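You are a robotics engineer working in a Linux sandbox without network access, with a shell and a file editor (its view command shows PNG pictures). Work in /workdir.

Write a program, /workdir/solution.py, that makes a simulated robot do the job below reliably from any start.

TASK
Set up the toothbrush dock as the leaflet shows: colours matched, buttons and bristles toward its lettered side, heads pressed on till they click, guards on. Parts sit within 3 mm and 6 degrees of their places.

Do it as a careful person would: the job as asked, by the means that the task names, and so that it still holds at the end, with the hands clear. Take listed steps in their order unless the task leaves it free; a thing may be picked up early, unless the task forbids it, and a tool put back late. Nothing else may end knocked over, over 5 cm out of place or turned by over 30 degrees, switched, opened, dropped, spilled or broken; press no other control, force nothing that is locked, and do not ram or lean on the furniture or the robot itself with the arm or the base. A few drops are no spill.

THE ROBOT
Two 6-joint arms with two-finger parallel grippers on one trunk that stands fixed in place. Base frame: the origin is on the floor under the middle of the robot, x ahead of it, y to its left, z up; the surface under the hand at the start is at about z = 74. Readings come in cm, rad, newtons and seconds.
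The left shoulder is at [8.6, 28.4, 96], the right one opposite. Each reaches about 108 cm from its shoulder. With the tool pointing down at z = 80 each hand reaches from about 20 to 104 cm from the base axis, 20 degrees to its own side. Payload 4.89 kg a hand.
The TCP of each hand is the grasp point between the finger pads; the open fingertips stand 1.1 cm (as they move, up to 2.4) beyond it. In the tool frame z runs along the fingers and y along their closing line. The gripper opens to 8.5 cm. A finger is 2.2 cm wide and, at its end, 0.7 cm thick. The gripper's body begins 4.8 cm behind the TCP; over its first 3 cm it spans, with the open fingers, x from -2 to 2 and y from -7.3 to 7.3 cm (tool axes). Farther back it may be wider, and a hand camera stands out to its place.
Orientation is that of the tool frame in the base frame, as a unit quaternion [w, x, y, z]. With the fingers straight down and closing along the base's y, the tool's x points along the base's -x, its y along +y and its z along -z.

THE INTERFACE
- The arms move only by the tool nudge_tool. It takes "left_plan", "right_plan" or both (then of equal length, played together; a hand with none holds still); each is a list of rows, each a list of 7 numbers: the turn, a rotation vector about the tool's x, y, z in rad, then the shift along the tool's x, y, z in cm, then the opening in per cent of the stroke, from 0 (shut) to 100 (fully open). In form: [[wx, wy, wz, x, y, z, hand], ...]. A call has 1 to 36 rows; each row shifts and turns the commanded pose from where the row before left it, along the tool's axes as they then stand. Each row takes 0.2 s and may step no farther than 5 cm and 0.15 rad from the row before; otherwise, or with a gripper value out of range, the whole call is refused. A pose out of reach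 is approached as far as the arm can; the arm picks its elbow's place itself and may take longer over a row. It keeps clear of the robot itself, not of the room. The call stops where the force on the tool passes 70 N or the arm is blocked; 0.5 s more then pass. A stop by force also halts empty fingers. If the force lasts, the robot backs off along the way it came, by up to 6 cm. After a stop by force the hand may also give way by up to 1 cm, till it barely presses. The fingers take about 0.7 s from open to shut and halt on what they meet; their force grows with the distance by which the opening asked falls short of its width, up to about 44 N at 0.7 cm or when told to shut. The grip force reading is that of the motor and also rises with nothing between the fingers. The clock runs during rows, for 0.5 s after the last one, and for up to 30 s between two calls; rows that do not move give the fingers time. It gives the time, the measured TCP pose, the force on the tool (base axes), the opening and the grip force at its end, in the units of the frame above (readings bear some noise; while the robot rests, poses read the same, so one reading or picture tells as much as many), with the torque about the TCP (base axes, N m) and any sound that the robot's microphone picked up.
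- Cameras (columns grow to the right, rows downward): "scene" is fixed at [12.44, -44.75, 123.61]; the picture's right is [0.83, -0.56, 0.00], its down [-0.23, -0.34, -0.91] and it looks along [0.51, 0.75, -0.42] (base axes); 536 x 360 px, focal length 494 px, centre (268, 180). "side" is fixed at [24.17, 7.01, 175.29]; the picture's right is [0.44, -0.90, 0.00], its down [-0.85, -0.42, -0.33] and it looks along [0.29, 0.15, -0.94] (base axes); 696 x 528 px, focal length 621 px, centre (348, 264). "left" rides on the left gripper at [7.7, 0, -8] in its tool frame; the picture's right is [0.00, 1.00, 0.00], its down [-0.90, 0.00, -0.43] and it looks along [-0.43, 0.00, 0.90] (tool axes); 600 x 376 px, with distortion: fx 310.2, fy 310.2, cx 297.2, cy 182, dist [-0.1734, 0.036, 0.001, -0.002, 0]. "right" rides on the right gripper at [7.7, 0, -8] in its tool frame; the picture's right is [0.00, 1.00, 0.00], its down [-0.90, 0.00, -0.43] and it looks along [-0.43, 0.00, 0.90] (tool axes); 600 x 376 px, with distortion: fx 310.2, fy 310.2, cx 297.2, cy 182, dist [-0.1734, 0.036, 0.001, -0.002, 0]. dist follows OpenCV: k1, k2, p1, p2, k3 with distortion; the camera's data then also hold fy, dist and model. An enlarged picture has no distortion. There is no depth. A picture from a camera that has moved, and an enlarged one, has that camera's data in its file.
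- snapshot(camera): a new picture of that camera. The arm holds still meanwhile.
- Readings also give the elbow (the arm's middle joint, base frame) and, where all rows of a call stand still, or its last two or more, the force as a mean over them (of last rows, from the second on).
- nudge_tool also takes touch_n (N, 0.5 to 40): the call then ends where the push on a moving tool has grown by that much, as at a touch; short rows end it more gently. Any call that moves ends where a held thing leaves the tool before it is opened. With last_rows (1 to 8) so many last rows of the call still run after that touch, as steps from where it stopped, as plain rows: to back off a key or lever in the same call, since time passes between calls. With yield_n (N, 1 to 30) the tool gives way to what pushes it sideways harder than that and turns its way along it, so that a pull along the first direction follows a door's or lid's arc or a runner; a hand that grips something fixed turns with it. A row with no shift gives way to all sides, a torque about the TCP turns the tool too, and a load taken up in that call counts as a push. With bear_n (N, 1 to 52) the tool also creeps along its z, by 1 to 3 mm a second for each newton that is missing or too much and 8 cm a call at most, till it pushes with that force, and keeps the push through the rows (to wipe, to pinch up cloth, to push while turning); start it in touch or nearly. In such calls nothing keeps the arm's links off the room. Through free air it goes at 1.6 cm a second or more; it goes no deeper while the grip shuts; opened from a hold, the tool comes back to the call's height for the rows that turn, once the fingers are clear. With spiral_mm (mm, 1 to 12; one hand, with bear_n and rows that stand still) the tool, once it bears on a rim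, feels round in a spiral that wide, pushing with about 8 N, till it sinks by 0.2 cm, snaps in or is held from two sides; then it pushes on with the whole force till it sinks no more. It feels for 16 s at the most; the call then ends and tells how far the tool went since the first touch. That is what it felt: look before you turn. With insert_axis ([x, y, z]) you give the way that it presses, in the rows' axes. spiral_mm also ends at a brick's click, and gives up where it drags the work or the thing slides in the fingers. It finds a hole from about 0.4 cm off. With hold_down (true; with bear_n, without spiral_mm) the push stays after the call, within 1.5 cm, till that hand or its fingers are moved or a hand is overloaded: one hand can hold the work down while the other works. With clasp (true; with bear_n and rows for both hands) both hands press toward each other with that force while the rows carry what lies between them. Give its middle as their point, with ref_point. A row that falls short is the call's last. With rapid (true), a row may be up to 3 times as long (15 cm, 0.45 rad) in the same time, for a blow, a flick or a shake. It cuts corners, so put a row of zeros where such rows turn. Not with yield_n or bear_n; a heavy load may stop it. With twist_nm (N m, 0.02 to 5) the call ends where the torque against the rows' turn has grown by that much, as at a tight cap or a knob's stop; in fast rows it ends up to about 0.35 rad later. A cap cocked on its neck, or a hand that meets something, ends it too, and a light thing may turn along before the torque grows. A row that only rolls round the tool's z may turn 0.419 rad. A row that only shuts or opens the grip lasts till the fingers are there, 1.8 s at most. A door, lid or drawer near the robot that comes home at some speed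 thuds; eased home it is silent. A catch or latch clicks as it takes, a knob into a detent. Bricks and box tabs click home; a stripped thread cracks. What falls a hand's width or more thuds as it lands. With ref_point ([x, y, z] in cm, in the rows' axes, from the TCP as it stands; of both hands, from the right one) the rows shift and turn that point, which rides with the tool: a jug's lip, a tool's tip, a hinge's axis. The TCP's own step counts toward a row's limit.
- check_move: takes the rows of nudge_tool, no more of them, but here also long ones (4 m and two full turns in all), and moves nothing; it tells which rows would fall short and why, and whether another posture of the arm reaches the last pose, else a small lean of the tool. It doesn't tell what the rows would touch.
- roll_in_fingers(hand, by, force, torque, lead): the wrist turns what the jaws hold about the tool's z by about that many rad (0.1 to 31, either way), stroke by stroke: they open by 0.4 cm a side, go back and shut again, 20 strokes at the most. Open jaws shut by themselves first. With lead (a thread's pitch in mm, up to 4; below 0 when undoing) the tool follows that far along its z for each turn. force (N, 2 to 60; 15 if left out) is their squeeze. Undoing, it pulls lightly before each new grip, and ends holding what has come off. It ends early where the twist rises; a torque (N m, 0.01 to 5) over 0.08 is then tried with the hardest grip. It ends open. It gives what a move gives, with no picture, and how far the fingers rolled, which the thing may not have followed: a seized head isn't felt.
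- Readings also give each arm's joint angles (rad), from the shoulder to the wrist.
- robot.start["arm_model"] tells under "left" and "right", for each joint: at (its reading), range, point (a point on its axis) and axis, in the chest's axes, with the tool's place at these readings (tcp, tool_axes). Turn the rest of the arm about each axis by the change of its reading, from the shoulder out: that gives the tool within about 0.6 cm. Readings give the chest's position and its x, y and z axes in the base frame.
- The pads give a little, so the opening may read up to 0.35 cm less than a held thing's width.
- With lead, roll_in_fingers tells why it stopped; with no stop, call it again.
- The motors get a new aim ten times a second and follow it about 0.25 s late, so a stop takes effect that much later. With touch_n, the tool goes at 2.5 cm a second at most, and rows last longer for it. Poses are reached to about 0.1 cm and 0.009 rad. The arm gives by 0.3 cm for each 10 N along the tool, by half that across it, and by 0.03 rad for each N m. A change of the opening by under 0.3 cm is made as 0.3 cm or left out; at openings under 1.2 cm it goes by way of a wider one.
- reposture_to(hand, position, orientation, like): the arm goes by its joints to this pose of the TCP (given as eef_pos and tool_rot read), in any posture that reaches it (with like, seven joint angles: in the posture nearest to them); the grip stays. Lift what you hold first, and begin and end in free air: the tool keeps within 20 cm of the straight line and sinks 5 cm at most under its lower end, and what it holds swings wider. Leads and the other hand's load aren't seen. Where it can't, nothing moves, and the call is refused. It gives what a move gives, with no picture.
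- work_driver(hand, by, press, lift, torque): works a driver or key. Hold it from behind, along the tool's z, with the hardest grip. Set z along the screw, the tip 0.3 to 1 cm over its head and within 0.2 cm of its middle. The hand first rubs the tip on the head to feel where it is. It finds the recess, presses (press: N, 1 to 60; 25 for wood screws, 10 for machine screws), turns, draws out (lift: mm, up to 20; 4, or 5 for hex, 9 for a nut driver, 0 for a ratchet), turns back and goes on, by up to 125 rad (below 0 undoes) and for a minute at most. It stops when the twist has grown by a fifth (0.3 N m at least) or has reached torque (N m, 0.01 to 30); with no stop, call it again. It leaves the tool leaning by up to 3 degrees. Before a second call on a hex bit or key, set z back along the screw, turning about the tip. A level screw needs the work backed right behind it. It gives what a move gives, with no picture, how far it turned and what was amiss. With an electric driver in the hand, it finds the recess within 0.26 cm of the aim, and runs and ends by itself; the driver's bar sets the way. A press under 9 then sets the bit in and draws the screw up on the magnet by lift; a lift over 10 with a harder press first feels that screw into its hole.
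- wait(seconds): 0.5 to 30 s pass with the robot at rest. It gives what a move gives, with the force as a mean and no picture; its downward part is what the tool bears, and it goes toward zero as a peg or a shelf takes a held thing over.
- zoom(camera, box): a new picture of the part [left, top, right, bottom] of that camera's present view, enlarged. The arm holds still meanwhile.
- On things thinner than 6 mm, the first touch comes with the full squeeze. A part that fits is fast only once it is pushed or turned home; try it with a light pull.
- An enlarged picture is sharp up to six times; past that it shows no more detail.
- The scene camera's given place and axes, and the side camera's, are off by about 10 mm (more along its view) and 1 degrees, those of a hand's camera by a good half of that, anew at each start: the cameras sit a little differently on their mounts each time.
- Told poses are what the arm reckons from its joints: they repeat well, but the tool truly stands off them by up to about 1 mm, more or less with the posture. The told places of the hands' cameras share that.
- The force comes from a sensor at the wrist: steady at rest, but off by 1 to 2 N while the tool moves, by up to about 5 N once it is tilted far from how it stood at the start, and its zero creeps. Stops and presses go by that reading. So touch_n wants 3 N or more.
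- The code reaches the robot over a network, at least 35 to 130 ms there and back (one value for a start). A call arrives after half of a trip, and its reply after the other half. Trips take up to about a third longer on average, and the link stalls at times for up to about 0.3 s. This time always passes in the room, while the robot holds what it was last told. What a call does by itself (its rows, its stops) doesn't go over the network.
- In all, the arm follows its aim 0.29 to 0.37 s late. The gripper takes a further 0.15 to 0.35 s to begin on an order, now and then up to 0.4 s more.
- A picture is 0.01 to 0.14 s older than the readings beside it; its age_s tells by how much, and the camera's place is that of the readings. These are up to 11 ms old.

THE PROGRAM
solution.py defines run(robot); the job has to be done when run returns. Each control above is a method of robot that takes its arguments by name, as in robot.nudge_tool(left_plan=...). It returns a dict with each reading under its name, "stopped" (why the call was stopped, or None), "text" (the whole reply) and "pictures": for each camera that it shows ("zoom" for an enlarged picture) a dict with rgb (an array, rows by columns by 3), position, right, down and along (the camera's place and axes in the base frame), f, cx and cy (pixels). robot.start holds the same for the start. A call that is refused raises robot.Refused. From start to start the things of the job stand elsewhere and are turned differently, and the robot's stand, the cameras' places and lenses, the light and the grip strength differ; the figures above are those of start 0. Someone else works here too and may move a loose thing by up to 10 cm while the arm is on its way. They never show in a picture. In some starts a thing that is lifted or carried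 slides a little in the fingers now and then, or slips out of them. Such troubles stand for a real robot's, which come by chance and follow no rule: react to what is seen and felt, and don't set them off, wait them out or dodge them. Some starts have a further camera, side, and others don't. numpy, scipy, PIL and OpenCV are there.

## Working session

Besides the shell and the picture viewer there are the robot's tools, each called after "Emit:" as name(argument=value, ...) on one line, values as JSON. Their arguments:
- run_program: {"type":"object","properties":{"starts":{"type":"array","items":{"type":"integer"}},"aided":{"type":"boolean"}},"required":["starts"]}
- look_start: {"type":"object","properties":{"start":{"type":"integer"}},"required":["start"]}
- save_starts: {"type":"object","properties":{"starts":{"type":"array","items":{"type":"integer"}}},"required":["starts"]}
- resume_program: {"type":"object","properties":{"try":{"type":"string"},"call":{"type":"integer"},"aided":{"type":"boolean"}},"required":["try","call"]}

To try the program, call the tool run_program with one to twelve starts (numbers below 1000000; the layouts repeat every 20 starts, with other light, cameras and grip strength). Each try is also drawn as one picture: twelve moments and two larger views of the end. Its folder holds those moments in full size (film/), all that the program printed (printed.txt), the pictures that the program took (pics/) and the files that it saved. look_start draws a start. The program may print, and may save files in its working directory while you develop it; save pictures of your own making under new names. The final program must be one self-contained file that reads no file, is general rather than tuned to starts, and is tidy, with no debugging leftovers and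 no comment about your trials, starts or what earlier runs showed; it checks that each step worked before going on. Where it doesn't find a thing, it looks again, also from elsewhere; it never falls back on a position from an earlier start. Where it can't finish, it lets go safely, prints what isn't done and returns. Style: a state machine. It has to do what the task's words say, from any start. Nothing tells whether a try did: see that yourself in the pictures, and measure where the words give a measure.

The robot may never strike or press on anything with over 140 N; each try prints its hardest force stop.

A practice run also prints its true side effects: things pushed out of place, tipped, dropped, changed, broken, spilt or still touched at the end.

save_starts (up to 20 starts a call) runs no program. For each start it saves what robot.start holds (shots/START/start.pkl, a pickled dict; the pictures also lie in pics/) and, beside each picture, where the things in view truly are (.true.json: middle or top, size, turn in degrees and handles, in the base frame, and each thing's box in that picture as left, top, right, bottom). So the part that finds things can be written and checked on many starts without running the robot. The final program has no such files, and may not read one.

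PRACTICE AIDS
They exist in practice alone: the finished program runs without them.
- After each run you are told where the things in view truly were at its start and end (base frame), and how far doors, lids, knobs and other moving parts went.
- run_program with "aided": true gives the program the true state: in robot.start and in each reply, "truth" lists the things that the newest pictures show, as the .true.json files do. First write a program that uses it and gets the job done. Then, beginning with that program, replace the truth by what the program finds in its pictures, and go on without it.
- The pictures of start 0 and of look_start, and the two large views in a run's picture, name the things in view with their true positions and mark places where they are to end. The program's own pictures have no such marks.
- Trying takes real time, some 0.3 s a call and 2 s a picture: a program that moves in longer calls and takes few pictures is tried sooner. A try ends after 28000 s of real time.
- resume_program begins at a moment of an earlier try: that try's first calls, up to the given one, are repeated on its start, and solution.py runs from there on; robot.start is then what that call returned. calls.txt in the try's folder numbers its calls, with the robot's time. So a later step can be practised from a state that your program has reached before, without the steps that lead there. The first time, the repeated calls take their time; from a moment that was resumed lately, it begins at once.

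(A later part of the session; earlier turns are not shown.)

```bash
cd /workdir && cat src/a_geometry.py src/b_shapes.py src/d_arm.py
```

```text
"""Sets up the toothbrush dock as its leaflet shows.

The left arm does the work and finds everything with its own hand camera: handles first, then rings,
heads and guards. The states of the job run

    start > survey > calibrate > take_stock > ... > review > finish
    for each part:   take_stock > choose > approach > pick > carry > insert > release or press
    to grasp anew:   carry > put_down > take_stock
    if none is seen: take_stock > search_dock > take_stock
    if none is free: choose > reconsider > approach
    after a trouble: recover > survey > find_dock > check or carry
    after too many:  give_up > let_down > finish

Lengths are in cm and angles in degrees; a pose is a 4x4 matrix in the base frame. A part's own frame
has its origin in the middle of its underside, z up its axis and x toward its button or bristles.
"""
from collections import Counter, defaultdict, namedtuple
from dataclasses import dataclass
from functools import cached_property, lru_cache
from itertools import islice, product

import cv2
import numpy as np
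from numpy.linalg import inv, norm
from scipy.optimize import least_squares
from scipy.spatial import ConvexHull
from scipy.spatial.transform import Rotation

# ------------------------------------------------------------------------------------ geometry

UP = np.array([0.0, 0.0, 1.0])


def frame(position=(0, 0, 0), rotation=np.eye(3)):
    pose = np.eye(4)
    pose[:3, :3], pose[:3, 3] = rotation, position
    return pose


def shift(x=0.0, y=0.0, z=0.0):
    return frame((x, y, z))


def twist(step):
    """The pose for a shift (first three numbers) and a rotation vector in rad (last three)."""
    return frame(step[:3], cv2.Rodrigues(np.array(step[3:], float))[0])


def untwist(pose):
    return np.r_[pose[:3, 3], Rotation.from_matrix(pose[:3, :3]).as_rotvec()]


def turn(axis, degrees):
    step = np.zeros(6)
    step[3 + "xyz".index(axis)] = np.radians(degrees)
    return twist(step)


def placed(pose, points):
    return np.asarray(points, float) @ pose[:3, :3].T + pose[:3, 3]


def bearing_of(vector):
    return np.degrees(np.arctan2(vector[1], vector[0]))


def heading(pose):
    return bearing_of(pose[:3, 0])


def wrapped(degrees):
    return (degrees + 180) % 360 - 180


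def unit(vectors):
    return vectors / np.maximum(norm(vectors, axis=-1, keepdims=True), 1e-9)


def ramp(value, zero, one):
    return np.clip((value - zero) / (one - zero), 0, 1)


# -------------------------------------------------------------------------------------- shapes

COLOURS = ("blue", "green", "orange", "purple")  # left to right, seen from the lettered side
STEPS = ("handle", "ring", "head", "guard")      # the leaflet's order
COLOURED = ("handle", "ring")
STANDS = {"handle": "holder", "head": "peg"}     # what these parts stand on in their trays
TABLE, TRAY = 74.0, 0.6
DOCK_HEIGHT, SOCKET_DEPTH, SOCKET_MARK = 3.6, 2.4, 2.145
# The dock's frame lies in the middle of its top, with x toward the lettered side.
DOCK_SIZE = ((-4.5, 4.5), (-12.5, 12.5), (-DOCK_HEIGHT, 0))
SOCKETS = {colour: np.array([0.0, 6.0 * n - 9.0, 0.0]) for n, colour in enumerate(COLOURS)}
# Where each part belongs, from the floor of its socket.
SEATS = {"handle": shift(), "ring": shift(z=13.5), "head": shift(z=14.3),
         "guard": shift(x=0.38, z=19.8)}


class Piece:
    """A convex piece of a thing. A flat one is only a marking: it hides nothing."""

    def __init__(self, points, colour=None, flat=False):
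        self.points, self.colour = np.asarray(points, float), colour
        self.planes = None if flat else np.unique(ConvexHull(points).equations.round(4), axis=0)


def lathe(*profile, count=32):
    """Points of a body of revolution from (radius, height) pairs."""
    angles = np.linspace(0, 2 * np.pi, count, endpoint=False)
    return np.array([(r * np.cos(a), r * np.sin(a), z) for r, z in profile for a in angles])


def block(x, y, z, rounding=0.0):
    """Points of a box from its extents along the three axes."""
    if not rounding:
        return np.array(list(product(x, y, z)), float)
    core = block(*[(low + rounding, high - rounding) for low, high in (x, y, z)])
    ball = unit(np.array([d for d in product((-1.0, 0.0, 1.0), repeat=3) if any(d)]))
    points = (core[:, None] + rounding * ball).reshape(-1, 3)
    return points[ConvexHull(points).vertices]


def forward(points, y, z):
    """Lays a body of revolution along x, with its axis at y and z."""
    return placed(shift(0, y, z) @ turn("y", 90), points)


@lru_cache(None)
def shape(kind, colour=None):
    """The pieces of a thing, in its own frame."""
    if kind == "dock":
        mark = lathe((SOCKET_MARK, 0), count=48)
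        return [Piece(mark + SOCKETS[c], "pale " + c, flat=True) for c in COLOURS]
    if kind == "dock body":
        return [Piece(block(*DOCK_SIZE))]
    if kind in STANDS.values():
        radius = 1.8 if kind == "holder" else 0.2
        return [Piece(lathe((radius, 0), (radius, 2.0), count=16))]
    if kind == "handle":
        button = forward(lathe((0.5, 1.39)), 0, 8.8)
        rim = np.c_[np.sqrt(1.31 ** 2 - button[:, 1] ** 2), button[:, 1:]]
        return [Piece(lathe((1.3, 0), (1.31, 10.5), (1.05, 13.48)), colour),
                Piece(lathe((0.5, 13.48), (0.5, 14.17), (0.42, 14.27)), "white"),
                Piece(lathe((0.21, 14.22), (0.21, 16.11), (0.15, 16.26), count=16)),
                Piece(np.vstack([button, rim]), "white")]
    if kind == "ring":
        return [Piece(lathe((0.92, 0), (0.97, 0.05), (0.97, 0.74), (0.92, 0.79)), colour),
                Piece(lathe((0.63, 0.79)), flat=True), Piece(lathe((0.63, 0)), flat=True)]
    if kind == "ringed handle":
        return shape("handle", colour) + [Piece(placed(SEATS["ring"], piece.points), piece.colour, piece.planes is None)
                                          for piece in shape("ring", colour)]
    if kind == "head":
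        tuft = lathe((0.12, 0.15), (0.12, 1.13), count=12)
        tufts = [Piece(np.vstack([forward(tuft, y, z) for z in (5.64, 7.34)]), c)
                 for y, c in ((-0.37, "white"), (0, "blue"), (0.37, "white"))]
        return [Piece(lathe((0.735, 0), (0.735, 2.33), (0.37, 3.55)), "white"),
                Piece(lathe((0.37, 3.0), (0.29, 5.8), count=16), "white"),
                Piece(block((-0.37, 0.24), (-0.62, 0.62), (5.44, 7.57), 0.25), "white")] + tufts
    shell = block((-1.03, 1.03), (-0.88, 0.88), (-0.26, 2.35), 0.26)
    return [Piece(np.maximum(shell, (-9, -9, 0)), "yellow"),
            Piece(block((-0.83, 0.83), (-0.68, 0.68), (0, 0)), flat=True)]


def column(radius, low, high, x=0.0):
    """Balls (x, y, z, radius) that fill an upright cylinder."""
    heights = np.linspace(low, high, int((high - low) / max(radius, 0.5)) + 2)
    return [(x, 0, z, radius) for z in heights]


BALLS = {"handle": np.array(column(1.4, 1.0, 12.6) + column(0.55, 13.8, 15.9)),
         "ring": np.array([(0, 0, 0.4, 1.05)]),
         "head": np.array(column(0.8, 0.6, 5.0) + column(0.9, 6.0, 7.1, 0.4)),
         "guard": np.array([(0, 0, 1.15, 1.45)]),
         "holder": np.array([(0, 0, 0.4, 1.8)] + [(*point, 0.55) for point in lathe((1.3, 1.6), count=12)]),
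         "peg": np.array(column(0.3, 0.3, 2.0)),
         "dock": np.array(list(product(np.linspace(-3.6, 3.6, 5), np.linspace(-11.6, 11.6, 16), (-0.8, -2.4), [1])))}


def balls_of(kind, pose):
    return np.c_[placed(pose, BALLS[kind][:, :3]), BALLS[kind][:, 3]]


@dataclass(eq=False)
class Part:
    kind: str
    colour: str
    pose: np.ndarray

    @property
    def shape(self):
        return shape(self.kind, self.colour)

    @property
    def points(self):
        return placed(self.pose, np.vstack([piece.points for piece in self.shape]))

    @property
    def middle(self):
        return (self.points.min(0) + self.points.max(0)) / 2

    @property
    def floor(self):
        return self.points[:, 2].min()

    @property
    def upright(self):
        return self.pose[2, 2] > 0.97

    @property
    def lying(self):
        return abs(self.pose[2, 2]) < 0.9

    @property
    def bearing(self):
        """The level direction in which its axis points."""
        return bearing_of(self.pose[:3, 2])

    @property
    def tilt(self):
        return np.degrees(np.arccos(np.clip(self.pose[2, 2], -1, 1)))

    def round_at(self, height):
        return self.kind in COLOURED or self.kind == "head" and height < 5

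    def span(self, height):
        """The middle and width, along y, of what fingers meet that close along y at a height on the part's axis."""
        reach = np.inf if abs(self.pose[1, 2]) > 0.7 else 0.3
        points = np.vstack([piece.points for piece in self.shape
                            if piece.points[:, 2].min() - reach < height < piece.points[:, 2].max() + reach])
        sides = placed(self.pose, points)[:, 1]
        return (sides.min() + sides.max()) / 2, np.ptp(sides)

    def at(self, pose):
        return Part(self.kind, self.colour, pose)

    def __str__(self):
        return f"{self.colour} {self.kind}" if self.colour else self.kind


# ----------------------------------------------------------------------------------------- arm

SHOULDER = np.array([6.0, 42.0, 96.0])
UPPER_ARM, FOREARM, WRIST_ASIDE, WRIST_BACK, HAND = 42.5, 39.2, 13.4, 10.0, 24.2
STROKE = 8.5
DOWN = np.diag([1.0, -1.0, -1.0, 1.0])  # fingers down, camera toward +x
# What is in the arm's way: balls (x, y, z, radius), the floor's height, the y of the wall on the right,
# and the x beyond which the links have to stay low, under the wall cabinet.
Space = namedtuple("Space", "balls floor wall cabinet")
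UNDER_CABINET = 128.0
PARKED = np.array([24.0, -21.0, 118.0])  # where the right hand waits
PARKED_BALLS = np.array([(*PARKED + height * UP, 8.0) for height in (3, 11, 19, 27)])


class Trouble(Exception):
    """A step did not work out."""


class OutOfReach(Trouble):
    """The arm can't get to a pose."""


def fingertip(gap):
    """How far the fingertips stand beyond the TCP."""
    return np.interp(gap, (0, 1.2, 2.6, 4.2, 6.4, 8.5), (2.37, 2.41, 2.37, 2.21, 1.78, 1.08))


def hand_boxes(gap):
    """Boxes (x, y and z extents in the tool frame) round the half of the hand at positive y."""
    side, tip = gap / 2, fingertip(gap)
    return np.array([[(-1.1, 1.1), (side, side + 0.75), (tip - 3.8, tip)],
                     [(-1.1, 1.1), (side, side + 1.4), (tip - 3.8, tip - 0.6)],
                     [(-1.5, 1.5), (side, side + 2.3), (tip - 4.5, tip - 3.0)],
                     [(-2.0, 2.0), (side, side + 3.3), (tip - 6.2, tip - 4.1)],
                     [(-2.0, 2.0), (0, side / 2 + 5.3), (-6.5, tip - 6.2)],
                     [(-2.0, 2.0), (0, 7.3), (-9.8, -5.6)],
                     [(-4.0, 4.0), (0, 4.4), (-HAND, -6.3)],
                     [(-5.8, -3.0), (0, 2.0), (-13.0, -8.2)],
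                     [(3.0, 10.5), (0, 2.8), (-12.0, -6.0)]])


def wrist_axes(tcp, along):
    """The wrist's centre, the normal of the arm's plane and the axis of the wrist's middle joint."""
    wrist = tcp - HAND * along
    x, y = (wrist - SHOULDER)[:, :2].T
    swing = np.arctan2(y, x) + np.arcsin(np.minimum(WRIST_ASIDE / np.hypot(x, y), 1))
    left = np.c_[-np.sin(swing), np.cos(swing), 0 * swing]
    return wrist, left, unit(np.cross(along, left))


def posture(poses, cabinet=np.inf):
    """For tool poses: whether the arm reaches them, the wrist's roll and points along the links."""
    across, along, tcp = poses[:, :3, 0], poses[:, :3, 2], poses[:, :3, 3]
    wrist, left, out = wrist_axes(tcp, along)
    roll = np.arctan2((across * np.cross(out, along)).sum(1), -(across * out).sum(1))
    knuckle = wrist - WRIST_BACK * out
    forearm_end = knuckle + WRIST_ASIDE * left
    span, toward = norm(forearm_end - SHOULDER, axis=1), unit(forearm_end - SHOULDER)
    ahead = np.minimum((span ** 2 + UPPER_ARM ** 2 - FOREARM ** 2) / (2 * span), UPPER_ARM)[:, None]
    elbow = SHOULDER + ahead * toward + np.sqrt(UPPER_ARM ** 2 - ahead ** 2) * np.cross(toward, left)
    bones = ((forearm_end, elbow, 8), (knuckle, forearm_end, 3), (wrist, knuckle, 3))
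    links = np.stack([a + (b - a) * n / count for a, b, count in bones for n in range(count)], 1)
    reached = ((span < UPPER_ARM + FOREARM - 1.0) & (span > 22) & (abs(roll) < 2.9)
               & (abs((along * left).sum(1)) < 0.8)
               & ((forearm_end - SHOULDER) * np.cross(left, UP) > 0)[:, 0]
               & (links[..., ::2] < (cabinet, UNDER_CABINET)).any(2).all(1))
    return reached, roll, links


def between(start, end, step=2.0, step_turn=0.1):
    """Poses along the straight way to the end; the wrist rolls the way that its range allows."""
    roll = posture(np.array([start, end]))[1]
    lean = np.arccos(np.clip(start[:3, 2] @ end[:3, 2], -1, 1))
    way = norm(end[:3, 3] - start[:3, 3])
    count = int(max(way / step, (abs(roll[1] - roll[0]) + 1.5 * lean + way / 40) / step_turn)) + 1
    share = np.arange(1, count + 1)[:, None] / count
    tcp = start[:3, 3] + share * (end[:3, 3] - start[:3, 3])
    along = unit(start[:3, 2] + share * (end[:3, 2] - start[:3, 2]))
    out, roll = wrist_axes(tcp, along)[2], roll[0] + share * (roll[1] - roll[0])
    across = np.sin(roll) * np.cross(out, along) - np.cos(roll) * out
    poses = np.tile(np.eye(4), (count, 1, 1))
    poses[:, :3] = np.stack([across, np.cross(along, across), along, tcp], 2)
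    return poses


def clearance(poses, gap, space, load=None):
    """How far hand, arm and load (balls in the tool frame) stay from the balls, for each pose.

    It is far below zero where a pose is out of reach or the hand meets the floor or the wall.
    """
    poses, (balls, floor, wall, cabinet) = np.asarray(poses).reshape(-1, 4, 4), space
    reached, _, links = posture(poses, cabinet)
    boxes = hand_boxes(gap)
    corners = np.array([block(x, (-y[1], y[1]), z) for x, y, z in boxes])
    rightmost, lowest = (np.einsum("nj,bcj->nbc", poses[:, axis, :3], corners).min(2) + poses[:, axis, 3:]
                         for axis in (1, 2))
    spare = np.r_[0.08, 0.08, np.full(len(boxes) - 2, 1.55)]
    reached &= ((lowest - spare > floor) & (rightmost > wall + 1)).all(1) & (links[..., 2].min(1) > floor + 8)
    room = np.full(len(poses), -9.0)
    for n in np.flatnonzero(reached):
        local = (balls[:, :3] - poses[n, :3, 3]) @ poses[n, :3, :3]
        folded = np.c_[local[:, 0], abs(local[:, 1]), local[:, 2]][:, None]
        outside = np.maximum(np.maximum(boxes[..., 0] - folded, folded - boxes[..., 1]), 0)
        gaps = [norm(outside, axis=2), norm(balls[:, None, :3] - links[n], axis=2) - 5.2]
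        if load is not None:
            gaps.append(norm(local[:, None] - load[:, :3], axis=2) - load[:, 3])
        room[n] = (np.hstack(gaps).min(1) - balls[:, 3]).min()
    return room


def raised(pose, height, cabinet):
    """The pose lifted to a height, and drawn toward the shoulder if it is then out of reach."""
    pose = shift(z=max(height - pose[2, 3], 0)) @ pose
    inward = frame(np.r_[unit((SHOULDER - pose[:3, 3])[:2]), 0])
    for _ in range(15):
        if posture(pose[None], cabinet)[0][0]:
            break
        pose = inward @ pose
    return pose


def tool_pose(reply, side="left"):
    w, x, y, z = reply[side + "_tool_rot"]
    return frame(reply[side + "_eef_pos"], Rotation.from_quat([x, y, z, w]).as_matrix())


class Arm:
    """Moves the left arm, and keeps track of the pose that it was last told to take."""

    def __init__(self, robot):
        self.robot, self.reply = robot, robot.start
        self.aim, self.opening, self.sounds = self.pose, 100.0, []

    @property
    def pose(self):
        return tool_pose(self.reply)

    @property
    def gap(self):
        return self.reply["left_finger_gap"]

    @property
    def push(self):
        """The upward force on the tool."""
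        return self.reply["left_force"][2]

    def park_other(self):
        """Draws the right hand back from the table."""
        start = tool_pose(self.reply, "right")
        way = start[:3, :3].T @ (PARKED - start[:3, 3])
        count = int(norm(way) / 3) + 1
        self.reply = self.robot.nudge_tool(right_plan=[[0, 0, 0, *(way / count).tolist(), 100]] * count)

    def play(self, poses, **options):
        """Runs through the poses. Gives the reason if the robot stopped on the way."""
        rows = []
        for pose in poses:
            step = untwist(inv(self.aim) @ pose).tolist()
            rows.append(step[3:] + step[:3] + [self.opening])
            self.aim = pose
        for first in range(0, len(rows), 36):
            self.reply = self.robot.nudge_tool(left_plan=rows[first:first + 36], **options)
            self.sounds.append(self.reply.get("heard") or "")
            if self.reply["stopped"]:
                self.aim = self.pose
                return self.reply["stopped"]
        return None

    def move(self, *goals, step=3.0, **options):
        """Goes straight from goal to goal, with a short rest at each."""
        poses = [self.aim]
        for goal in goals:
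            poses += [*between(poses[-1], goal, step, 0.12), goal, goal]
        stopped = self.play(poses[1:-1], **options)
        if stopped:
            raise Trouble(stopped)
        miss, give = untwist(inv(self.aim) @ self.pose), 1 + norm(self.reply["left_force"]) / 15
        if norm(miss[:3]) > 0.7 * give or norm(miss[3:]) > 0.05 * give:
            self.aim = self.pose
            raise OutOfReach("the arm fell short")

    def withdraw(self, height, cabinet):
        """Rises to a height; if the arm can't do so straight, it returns to the posture it began in."""
        self.aim = self.pose
        try:
            self.move(raised(self.aim, height, cabinet), step=2)
        except Trouble:
            start = self.robot.start
            self.reply = self.robot.reposture_to(hand="left", position=start["left_eef_pos"],
                                                 orientation=start["left_tool_rot"], like=start["left_joint angles"])
            self.aim = self.pose

    def lower(self, depth, step=0.2, touch=4.0):
        """Goes straight down till it touches. Gives whether it did."""
        stopped = self.play(between(self.aim, shift(z=-depth) @ self.aim, step), touch_n=touch)
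        if stopped and "left the tool" in stopped:
            raise Trouble(stopped)
        return bool(stopped)

    def press(self, force):
        """Pushes down, little by little, till something clicks or the force is reached; then eases off."""
        rest, self.sounds = self.push, []
        for _ in range(24):
            self.move(shift(z=-0.2) @ self.aim)
            clicked = any("snap" in sound or "click" in sound for sound in self.sounds)
            if self.push - rest > (18 if clicked else force):
                break
        self.move(shift(z=self.pose[2, 3] - self.aim[2, 3]) @ self.aim, step=0.3)
        return clicked

    def grip(self, gap):
        self.opening = float(np.clip(100 * gap / STROKE, 0, 100))
        self.play([self.aim])
        self.play([self.aim] * 2)
```

```bash
cd /workdir && cat src/e_vision.py
```

```text
# -------------------------------------------------------------------------------------- vision

# Hue from, to, and the saturation at which a colour begins to count and counts fully.
TINTS = {"blue": (190, 240, 0.3, 0.48), "green": (90, 170, 0.15, 0.35), "orange": (5, 32, 0.45, 0.65),
         "purple": (258, 320, 0.15, 0.35), "yellow": (48, 70, 0.3, 0.5), "wood": (22, 46, 0.22, 0.32),
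         "pale blue": (190, 240, 0.08, 0.2), "pale green": (90, 170, 0.06, 0.15),
         "pale orange": (5, 42, 0.1, 0.25), "pale purple": (258, 320, 0.06, 0.15)}

# The play of a fit: how far a thing may shift (cm) and turn (rad) from where it is expected.
LEVEL = np.array([1, 1, 1, 1e-4, 1e-4, 0.3])
LOOSE = np.array([1, 1, 1, 0.2, 0.2, 0.2])
SLIDING = np.array([1, 1, 0.002, 1e-4, 1e-4, 0.3])
HELD_FAST = np.array([0.04, 0.05, 0.05, 0.004, 0.006, 1e-4])
HELD_SLID = np.array([0.04, 0.05, 0.5, 0.02, 0.1, 1e-4])
HELD_ASKEW = np.array([0.3, 0.1, 0.3, 0.05, 0.2, 1e-4])

Outline = namedtuple("Outline", "points normals colours")


class Match(namedtuple("Match", "part evidence edges colours")):
    """A part as fitted to views, and how well they bear it out."""

    @property
    def good(self):
        return self.edges > 0.42

    @property
    def sure(self):
        """Small parts, and a head that lies, are easily taken for a rim or the like."""
        if self.part.kind == "head":
            return self.edges > (0.53 if self.part.lying else 0.42) and self.colours > 0.62
        return self.edges > (0.42 if self.part.kind == "handle" else 0.56)


def sample(image, pixels):
    pixels = pixels.astype(np.float32)
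    return cv2.remap(image, pixels[..., 0], pixels[..., 1], cv2.INTER_LINEAR,
                     borderMode=cv2.BORDER_REPLICATE)


def camera_pose(picture):
    axes = np.column_stack([picture[key] for key in ("right", "down", "along")])
    return frame(picture["position"], Rotation.from_matrix(axes).as_matrix())


class Eye:
    """The left hand's camera, with what is known of its mount and its colour cast."""

    def __init__(self, robot, arm):
        self.robot, self.arm = robot, arm
        self.lens = robot.start["pictures"]["left"]
        self.mount = inv(arm.pose) @ camera_pose(self.lens)
        self.error, self.gains, self.pictures = np.eye(4), np.full(3, 1 / 255, np.float32), 1

    def picture(self, points=None, held=None):
        """A view enlarged round the points, or of all that the camera sees."""
        size = np.array(self.lens["rgb"].shape[1::-1])
        low, high = np.zeros(2), size
        if points is not None:
            local = placed(inv(self.arm.pose @ self.mount @ self.error), points)
            flat = np.clip(local[:, :2] / np.maximum(local[:, 2:], 1), -1.2, 1.2)
            square, (k1, k2) = (flat ** 2).sum(1, keepdims=True), self.lens["dist"][:2]
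            pixels = flat * (1 + k1 * square + k2 * square ** 2) * self.lens["f"]
            pixels += (self.lens["cx"], self.lens["cy"])
            half = size / 2 * np.clip((np.ptp(pixels, axis=0) / size).max(), 1 / 6, 1)
            middle = np.clip((pixels.min(0) + pixels.max(0)) / 2, half, size - half)
            low, high = middle - half, middle + half
        box = [int(round(value)) for value in (*low, *high)]
        view = View(self.robot.zoom(camera="left", box=box)["pictures"]["zoom"], self.arm.gap, held, self)
        self.pictures += 1
        self.mount = self.mount @ twist(untwist(inv(self.arm.pose @ self.mount) @ view.told) / self.pictures)
        return view

    def balance(self, views):
        """Takes the brightest pale things in the views as white."""
        pixels = np.vstack([cv2.medianBlur(view.raw, 5)[::3, ::3].reshape(-1, 3) for view in views])
        pixels = pixels[pixels.max(1) < 250]
        pale = pixels.min(1)
        self.gains = (1 / np.median(pixels[pale >= np.percentile(pale, 98)], 0)).astype(np.float32)

    def calibrate(self, dock, views):
        """Finds how the camera sits on its mount from views of the dock. Gives the misfit that is left."""
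        marks = np.array([piece.points.mean(0) for piece in dock.shape])
        for reach, heights in ((1.8, (-0.8, 0, 0.8)), (0.8, (-0.4, 0, 0.4)), *[(0.3, (0,))] * 3):
            matches = [locate([dock], [view], reach, heights, LEVEL) for view in views]
            seen = [(view, view.project(placed(match.part.pose, marks)))
                    for view, match in zip(views, matches) if match.edges > 0.72]
            if len(seen) < 4:
                return np.inf
            error, pose = self.error, dock.pose

            def misfit(step):
                self.error = error @ twist(step[:6])
                dock.pose = pose @ twist([*step[6:9], 0, 0, step[9]])
                return np.ravel([(view.project(placed(dock.pose, marks)) - pixels) / view.scale(pose[:3, 3])
                                 for view, pixels in seen])

            left = misfit(least_squares(misfit, np.zeros(10), loss="soft_l1", f_scale=0.02).x)
        return np.sqrt((left ** 2).mean())


class View:
    """An undistorted picture with the place that it was taken from."""

    def __init__(self, picture, gap, held, eye):
        self.raw, self.f, self.centre = picture["rgb"], picture["f"], np.array([picture["cx"], picture["cy"]])
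        self.told, self.gap, self.held, self.eye = camera_pose(picture), gap, held, eye

    @property
    def camera(self):
        return self.told @ self.eye.error

    @property
    def tool(self):
        return self.told @ inv(self.eye.mount)

    @cached_property
    def rgb(self):
        return cv2.GaussianBlur(self.raw * self.eye.gains, (0, 0), 0.7 + self.f / 2500)

    @cached_property
    def hsv(self):
        return cv2.split(cv2.cvtColor(self.rgb, cv2.COLOR_RGB2HSV))

    def project(self, points):
        camera = self.camera
        local = (points - camera[:3, 3]) @ camera[:3, :3]
        return local[..., :2] / np.maximum(local[..., 2:], 0.5) * self.f + self.centre

    def slopes(self, points):
        """Pixels that the points move for each cm along x, y and z."""
        return (self.project(points[:, None] + 0.01 * np.eye(3)) - self.project(points)[:, None]) / 0.01

    def scale(self, points):
        """Pixels to the cm at the points."""
        camera = self.camera
        return self.f / np.maximum((points - camera[:3, 3]) @ camera[:3, 2], 1)

    def contains(self, pixels):
        return ((pixels > 3) & (pixels < np.array(self.raw.shape[1::-1]) - 4)).all(-1)

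    @lru_cache(24)
    def tint(self, colour):
        """How well each pixel fits a colour, from 0 to 1."""
        hue, saturation, value = self.hsv
        if colour == "white":
            return ramp(saturation, 0.35, 0.15) * ramp(value, 0.15, 0.3)
        low, high, weak, strong = TINTS[colour]
        return (ramp(hue, low - 4, low) * ramp(hue, high + 4, high) * ramp(saturation, weak, strong)
                * ramp(value, 0.05, 0.12))

    @lru_cache(20)
    def grain(self, blur):
        """The direction of the edges at a blur, as cosine and sine of twice their angle."""
        dy, dx = np.gradient(cv2.GaussianBlur(self.rgb, (0, 0), blur * 0.7) * blur, axis=(0, 1))
        terms = np.dstack([(dx * dx - dy * dy).sum(2), (2 * dx * dy).sum(2), (dx * dx + dy * dy).sum(2)])
        terms = cv2.GaussianBlur(terms, (0, 0), blur * 0.7)
        return terms[..., :2] / (terms[..., 2:] + 0.025 ** 2)

    def clutter(self, point):
        """How much each pixel lies on a sharp edge, for things as far off as the point."""
        blur = max(0.06 * self.scale(point), 0.7)
        fine, coarse = (cv2.GaussianBlur(self.rgb, (0, 0), size * blur) for size in (1, 2.5))
        sharp = norm(fine - coarse, axis=2) / (norm(coarse, axis=2) + 0.2)
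        return ramp(cv2.dilate(sharp, disc(2 * blur)), 0.015, 0.04)

    def hand(self):
        """The fingers and what they hold, as (pose, piece) pairs."""
        tool = self.tool
        pieces = [(tool @ turn("z", side), piece) for side in (0, 180) for piece in finger(round(self.gap, 1))]
        return pieces + ([(tool @ self.held.pose, piece) for piece in self.held.shape] if self.held else [])


@lru_cache(None)
def finger(gap):
    return [Piece(block(*box)) for box in hand_boxes(gap)[:4]]


def hidden(points, eye, pose, piece, margin):
    """Which of the points the piece, grown by the margin, hides from the eye."""
    normals = piece.planes[:, :3] @ pose[:3, :3].T
    height = (points - pose[:3, 3]) @ normals.T + piece.planes[:, 3] - margin
    climb = (eye - points) @ normals.T
    crossing = -height / np.where(abs(climb) < 1e-9, 1e-9, climb)
    enters = np.where(climb <= -1e-9, crossing, 0).max(1)
    return np.maximum(enters, 0) < np.where(climb > -1e-9, crossing, 1).min(1)


def outline(part, view, spacing, others=(), above=-np.inf):
    """Points along the edges of a part that show in the view, with their outward normals there."""
    points, normals, colours = [], [], []
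    for piece in part.shape:
        corners = placed(part.pose, piece.points)
        pixels = view.project(corners)
        first = cv2.convexHull(pixels.astype(np.float32), returnPoints=False)[:, 0]
        second = np.roll(first, -1)
        sides = pixels[second] - pixels[first]
        ends = np.r_[0, np.cumsum(norm(sides, axis=1))]
        count = int(np.clip(ends[-1] / view.scale(corners.mean(0)) / spacing, 8, 12 / spacing))
        at = np.interp((np.arange(count) + 0.5) / count * ends[-1], ends, np.arange(len(ends)))
        side, share = at.astype(int), (at % 1)[:, None]
        points.append(corners[first[side]] * (1 - share) + corners[second[side]] * share)
        normals.append(unit(sides[side][:, ::-1] * (1, -1)))
        colours += [piece.colour or ""] * count
    points, normals, eye = np.vstack(points), np.vstack(normals), view.camera[:3, 3]
    shown = view.contains(view.project(points)) & (points[:, 2] > above)
    solids = [(part.pose, piece, -0.015) for piece in part.shape]
    solids += [(pose, piece, 0.06) for pose, piece in view.hand()]
    solids += [(other.pose, piece, 0.06) for other in others for piece in other.shape]
    for pose, piece, margin in solids:
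        if piece.planes is not None and shown.any():
            shown[shown] = ~hidden(points[shown], eye, pose, piece, margin)
    return Outline(points[shown], normals[shown], np.array(colours)[shown])


def mostly_hidden(part, view, others):
    return len(outline(part, view, 0.2, others).points) < len(outline(part, view, 0.2).points) / 2


def agreement(view, line, blur, shifts=np.zeros((1, 3))):
    """How well the view bears out an outline, for each of the shifts: evidence, edges and colour."""
    if len(line.points) < 8:
        return np.zeros((3, len(shifts)))
    scale = np.median(view.scale(line.points))
    pixels = view.project(line.points)[:, None] + shifts @ view.slopes(line.points)
    x, y = line.normals.T
    grain = view.grain(round(max(float(blur * scale), 0.8), 1))
    edges = (sample(grain, pixels) * np.c_[x * x - y * y, 2 * x * y][:, None]).sum(2)
    inside = pixels - line.normals[:, None] * max(0.1 * scale, 2)
    colours = np.vstack([sample(view.tint(colour), inside[line.colours == colour])
                         for colour in set(line.colours.tolist()) - {""}] or [0 * edges])
    return np.array([(edges - 0.3).sum(0) + 0.5 * (colours - 0.5).sum(0), edges.mean(0), colours.mean(0)])


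def edge_offsets(view, line, reach):
    """Pixels from each point of an outline to the edge near it, and how clear that edge is."""
    steps = np.arange(-np.ceil(reach) - 1, np.ceil(reach) + 1.1, 0.5)
    profile = sample(view.rgb, view.project(line.points)[:, None] + steps[:, None] * line.normals[:, None])
    strength = norm(profile[:, 2:] - profile[:, :-2], axis=2)
    steps, middle = steps[2:-2], strength[:, 1:-1]
    peaks = (middle >= strength[:, :-2]) & (middle > strength[:, 2:])
    best = (middle * peaks * np.exp(-(steps / reach) ** 2)).argmax(1)
    rows = np.arange(len(best))
    before, top, after = (strength[rows, best + n] for n in range(3))
    nudge = 0.25 * (after - before) / np.maximum(2 * top - before - after, 1e-6)
    return steps[best] + np.clip(nudge, -0.25, 0.25), peaks[rows, best] * ramp(top, 0.008, 0.03)


def refine(part, views, play, basis=None, **sight):
    """Draws a part onto the edges in the views.

    The play is along the axes of the basis, which by default stands level in the middle of the part.
    """
    basis = frame(part.middle) if basis is None else basis
    start, total = part.pose, np.zeros(6)
    for reach in (0.2, 0.15, 0.1, 0.07, 0.05, 0.04):
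        rows, offsets, weights = [np.zeros((0, 6))], [], []
        for view in views:
            line = outline(part, view, 0.1, **sight)
            if len(line.points):
                scale = view.scale(line.points)
                offset, weight = edge_offsets(view, line, max(reach * np.median(scale), 2))
                slope = (view.slopes(line.points) * line.normals[:, None]).sum(2) / scale[:, None]
                moment = np.cross(line.points - basis[:3, 3], slope)
                rows.append(np.c_[slope @ basis[:3, :3], moment @ basis[:3, :3]])
                offsets += list(offset / scale)
                weights += list(weight)
        rows, offsets, step = np.vstack(rows), np.array(offsets), np.zeros(6)
        for _ in range(4):
            weight = np.array(weights) / (1 + ((offsets - rows @ step) / (reach / 3)) ** 2) ** 2
            weighed = rows.T * weight * 30 / max(len(rows), 30) / 0.015 ** 2
            stiffness = 1 / np.square(play)
            step = np.linalg.solve(weighed @ rows + np.diag(stiffness), weighed @ offsets - stiffness * total)
        total += step
        part = part.at(basis @ twist(total) @ inv(basis) @ start)
    scores = np.array([agreement(view, outline(part, view, 0.1, **sight), 0.03)[:, 0] for view in views])
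    evidences, edges, colours = scores.T
    return Match(part, evidences.sum(), (edges.mean() + edges.min()) / 2, colours.mean())


def locate(guesses, views, reach, heights, play, basis=None, **sight):
    """The best match for any of the guesses, moved by up to the reach and to any of the heights."""
    step = max(reach / 10, 0.08)
    across = np.arange(-round(reach / step), round(reach / step) + 1) * step
    shifts = np.array(list(product(across, across, heights))) @ (np.eye(3) if basis is None else basis[:3, :3].T)
    found = []
    for guess in guesses:
        score = sum(agreement(view, outline(guess, view, 0.2, **sight), 0.7 * step, shifts)[0] for view in views)
        found.append((score.max(), guess.at(frame(shifts[score.argmax()]) @ guess.pose)))
    found.sort(key=lambda entry: -entry[0])
    return max((refine(part, views, play, basis, **sight) for _, part in found[:4]), key=evidence)


def evidence(match):
    return match.evidence


def spun(part):
    return [part.at(part.pose @ turn("z", angle)) for angle in range(0, 360, 15)]


def rest_poses(guess):
    """The ways in which a part may rest about the guess, as (guesses, play, how unlikely it is)."""
    def resting(attitude, turns):
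        parts = [guess.at(turn("z", angle) @ attitude) for angle in turns]
        return [part.at(frame([*(guess.middle - part.middle)[:2], guess.floor - part.floor]) @ part.pose)
                for part in parts]

    if guess.kind == "ring":
        return [(resting(np.eye(4), [0]), LOOSE * (1, 1, 1, 0.15, 0.15, 1e-3), 0),
                (resting(turn("y", 90), range(0, 180, 15)), LOOSE, 5)]
    if guess.kind == "guard":
        return [(resting(attitude, range(0, span, 15)), LEVEL, doubt) for attitude, span, doubt in
                ((np.eye(4), 180, 0), (turn("x", 180), 180, 17), (turn("x", 90), 360, 0), (turn("y", 90), 360, 0))]
    if guess.upright:
        leaning = [part for tilt in (5, 10) for angle in range(0, 360, 45)
                   for part in resting(turn("y", tilt) @ turn("z", -angle), [angle])]
        return [(spun(guess.at(frame(guess.pose[:3, 3]))), LEVEL, 0), (leaning, LOOSE, 12)]
    changes, rolls = np.r_[-10:11:5], range(0, 360, 90 if guess.kind == "head" else 360)
    return [([part for change, roll in product(changes, rolls)
              for part in resting(turn("y", tilt + change) @ turn("z", roll), bearing + changes)], LOOSE, 0)
            for bearing, tilt in ((guess.bearing, guess.tilt), (guess.bearing + 180, 180 - guess.tilt))]


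def hollowness(guard, views):
    """How much the end that is taken for a guard's mouth looks open (above zero) or closed."""
    edge = np.array([(x, y, 0) for x, y in product(np.linspace(-1, 1, 7), repeat=2) if max(abs(x), abs(y)) == 1])
    total = 0
    for view in views:
        if unit(guard.pose[:3, 3] - view.camera[:3, 3]) @ guard.pose[:3, 2] > 0.3:
            inside, rim = (sample(view.hsv[2], view.project(placed(guard.pose, edge * size))[None]) + 1e-3
                           for size in ((0.6, 0.45, 0), (0.93, 0.78, 0)))
            total += abs(np.log(inside / rim)).mean() - 0.34
    return total


def recognise(guess, views, reach, heights, others):
    """The best match for a part that rests about the guess, in whatever way."""
    sight = dict(others=others, above=guess.floor + 2.5 if guess.kind == "handle" and guess.upright else -np.inf)
    lengthwise = 0.3
    if guess.kind in STANDS and guess.lying:  # it may be propped on something
        reach, heights, lengthwise = 2.4, (-0.3, 0.3, 1.0, 1.8, 3.3), 4
    matches = []
    for guesses, play, doubt in rest_poses(guess):
        match = locate(guesses, views, reach, heights, play, **sight)
        if guess.kind in STANDS:
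            basis = frame(match.part.middle, match.part.pose[:3, :3])
            slides = np.arange(-lengthwise, lengthwise + 0.01, 0.1)
            match = max(match, locate(spun(match.part), views, 0.16, slides, play, basis, **sight), key=evidence)
        matches.append((match.evidence - doubt * len(views), match))
    best = max(matches, key=lambda entry: entry[0])[1]
    if guess.kind == "guard" and best.part.lying:
        other_way = refine(guess.at(best.part.pose @ shift(z=2.35) @ turn("x", 180)), views, LEVEL, **sight)
        return max(best, other_way, key=lambda match: hollowness(match.part, views))
    return best


def colour_seen(part, views, others):
    """Which of the four colours a handle or ring shows most of."""
    def share(colour):
        painted = Part(part.kind, "pale " + colour, part.pose)
        return sum(agreement(view, outline(painted, view, 0.2, others), 0.03)[2, 0] for view in views)

    return max(COLOURS, key=share)


def squared(held, height):
    """A part in the tool frame as the fingers leave it that close at a height: midway and flat to the pads."""
    place = placed(held.pose, height * UP)
    if held.round_at(height) and abs(held.pose[1, 2]) < 0.7:
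        closing = unit(held.pose[1, :3] * (1, 1, 0))
    else:
        closing = np.eye(3)[abs(held.pose[1, :3]).argmax()] * np.sign(max(held.pose[1, :3], key=abs))
    swing = twist([0, 0, 0, *np.cross(held.pose[:3, :3] @ closing, (0, 1, 0))])
    held = held.at(frame(place) @ swing @ frame(-place) @ held.pose)
    return held.at(shift(y=-held.span(height)[0]) @ held.pose)


def in_fingers(held, height, views, trusted=False):
    """The best match for a part that was held thus in the tool frame, and whether it has moved since.

    The views have to give the same place for the camera. A trusted pose is only touched up.
    """
    tool = views[0].tool
    part = held.at(tool @ held.pose)
    axis = part.pose[:3, 2]
    across = unit(np.cross(tool[:3, 1], axis))
    basis = frame(placed(part.pose, height * UP), np.c_[across, np.cross(axis, across), axis])

    def tipped(pitches, rocks):
        return [part.at(basis @ turn("y", pitch) @ turn("x", rock) @ inv(basis) @ part.pose)
                for pitch in pitches for rock in rocks]

    best = fast = refine(part, views, HELD_FAST, basis)
    if not trusted:
        slides = np.arange(-4.5 if held.kind == "handle" else -1.8, 0.9, 0.06)
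        slid = locate(tipped(range(-6, 7), (0,)), views, 0, slides, HELD_SLID, basis)
        if slid.edges > fast.edges + 0.06 and slid.evidence > fast.evidence + 6 * len(views):
            best = slid
    if best.edges < 0.55 and len(views) > 1:
        askew = locate(tipped(range(-32, 33, 4), (-3, 0, 3)), views, 0.8, np.arange(-1.2, 1.3, 0.15), HELD_ASKEW, basis)
        if askew.edges > best.edges + 0.12:
            best = askew
    return best, best is not fast
```

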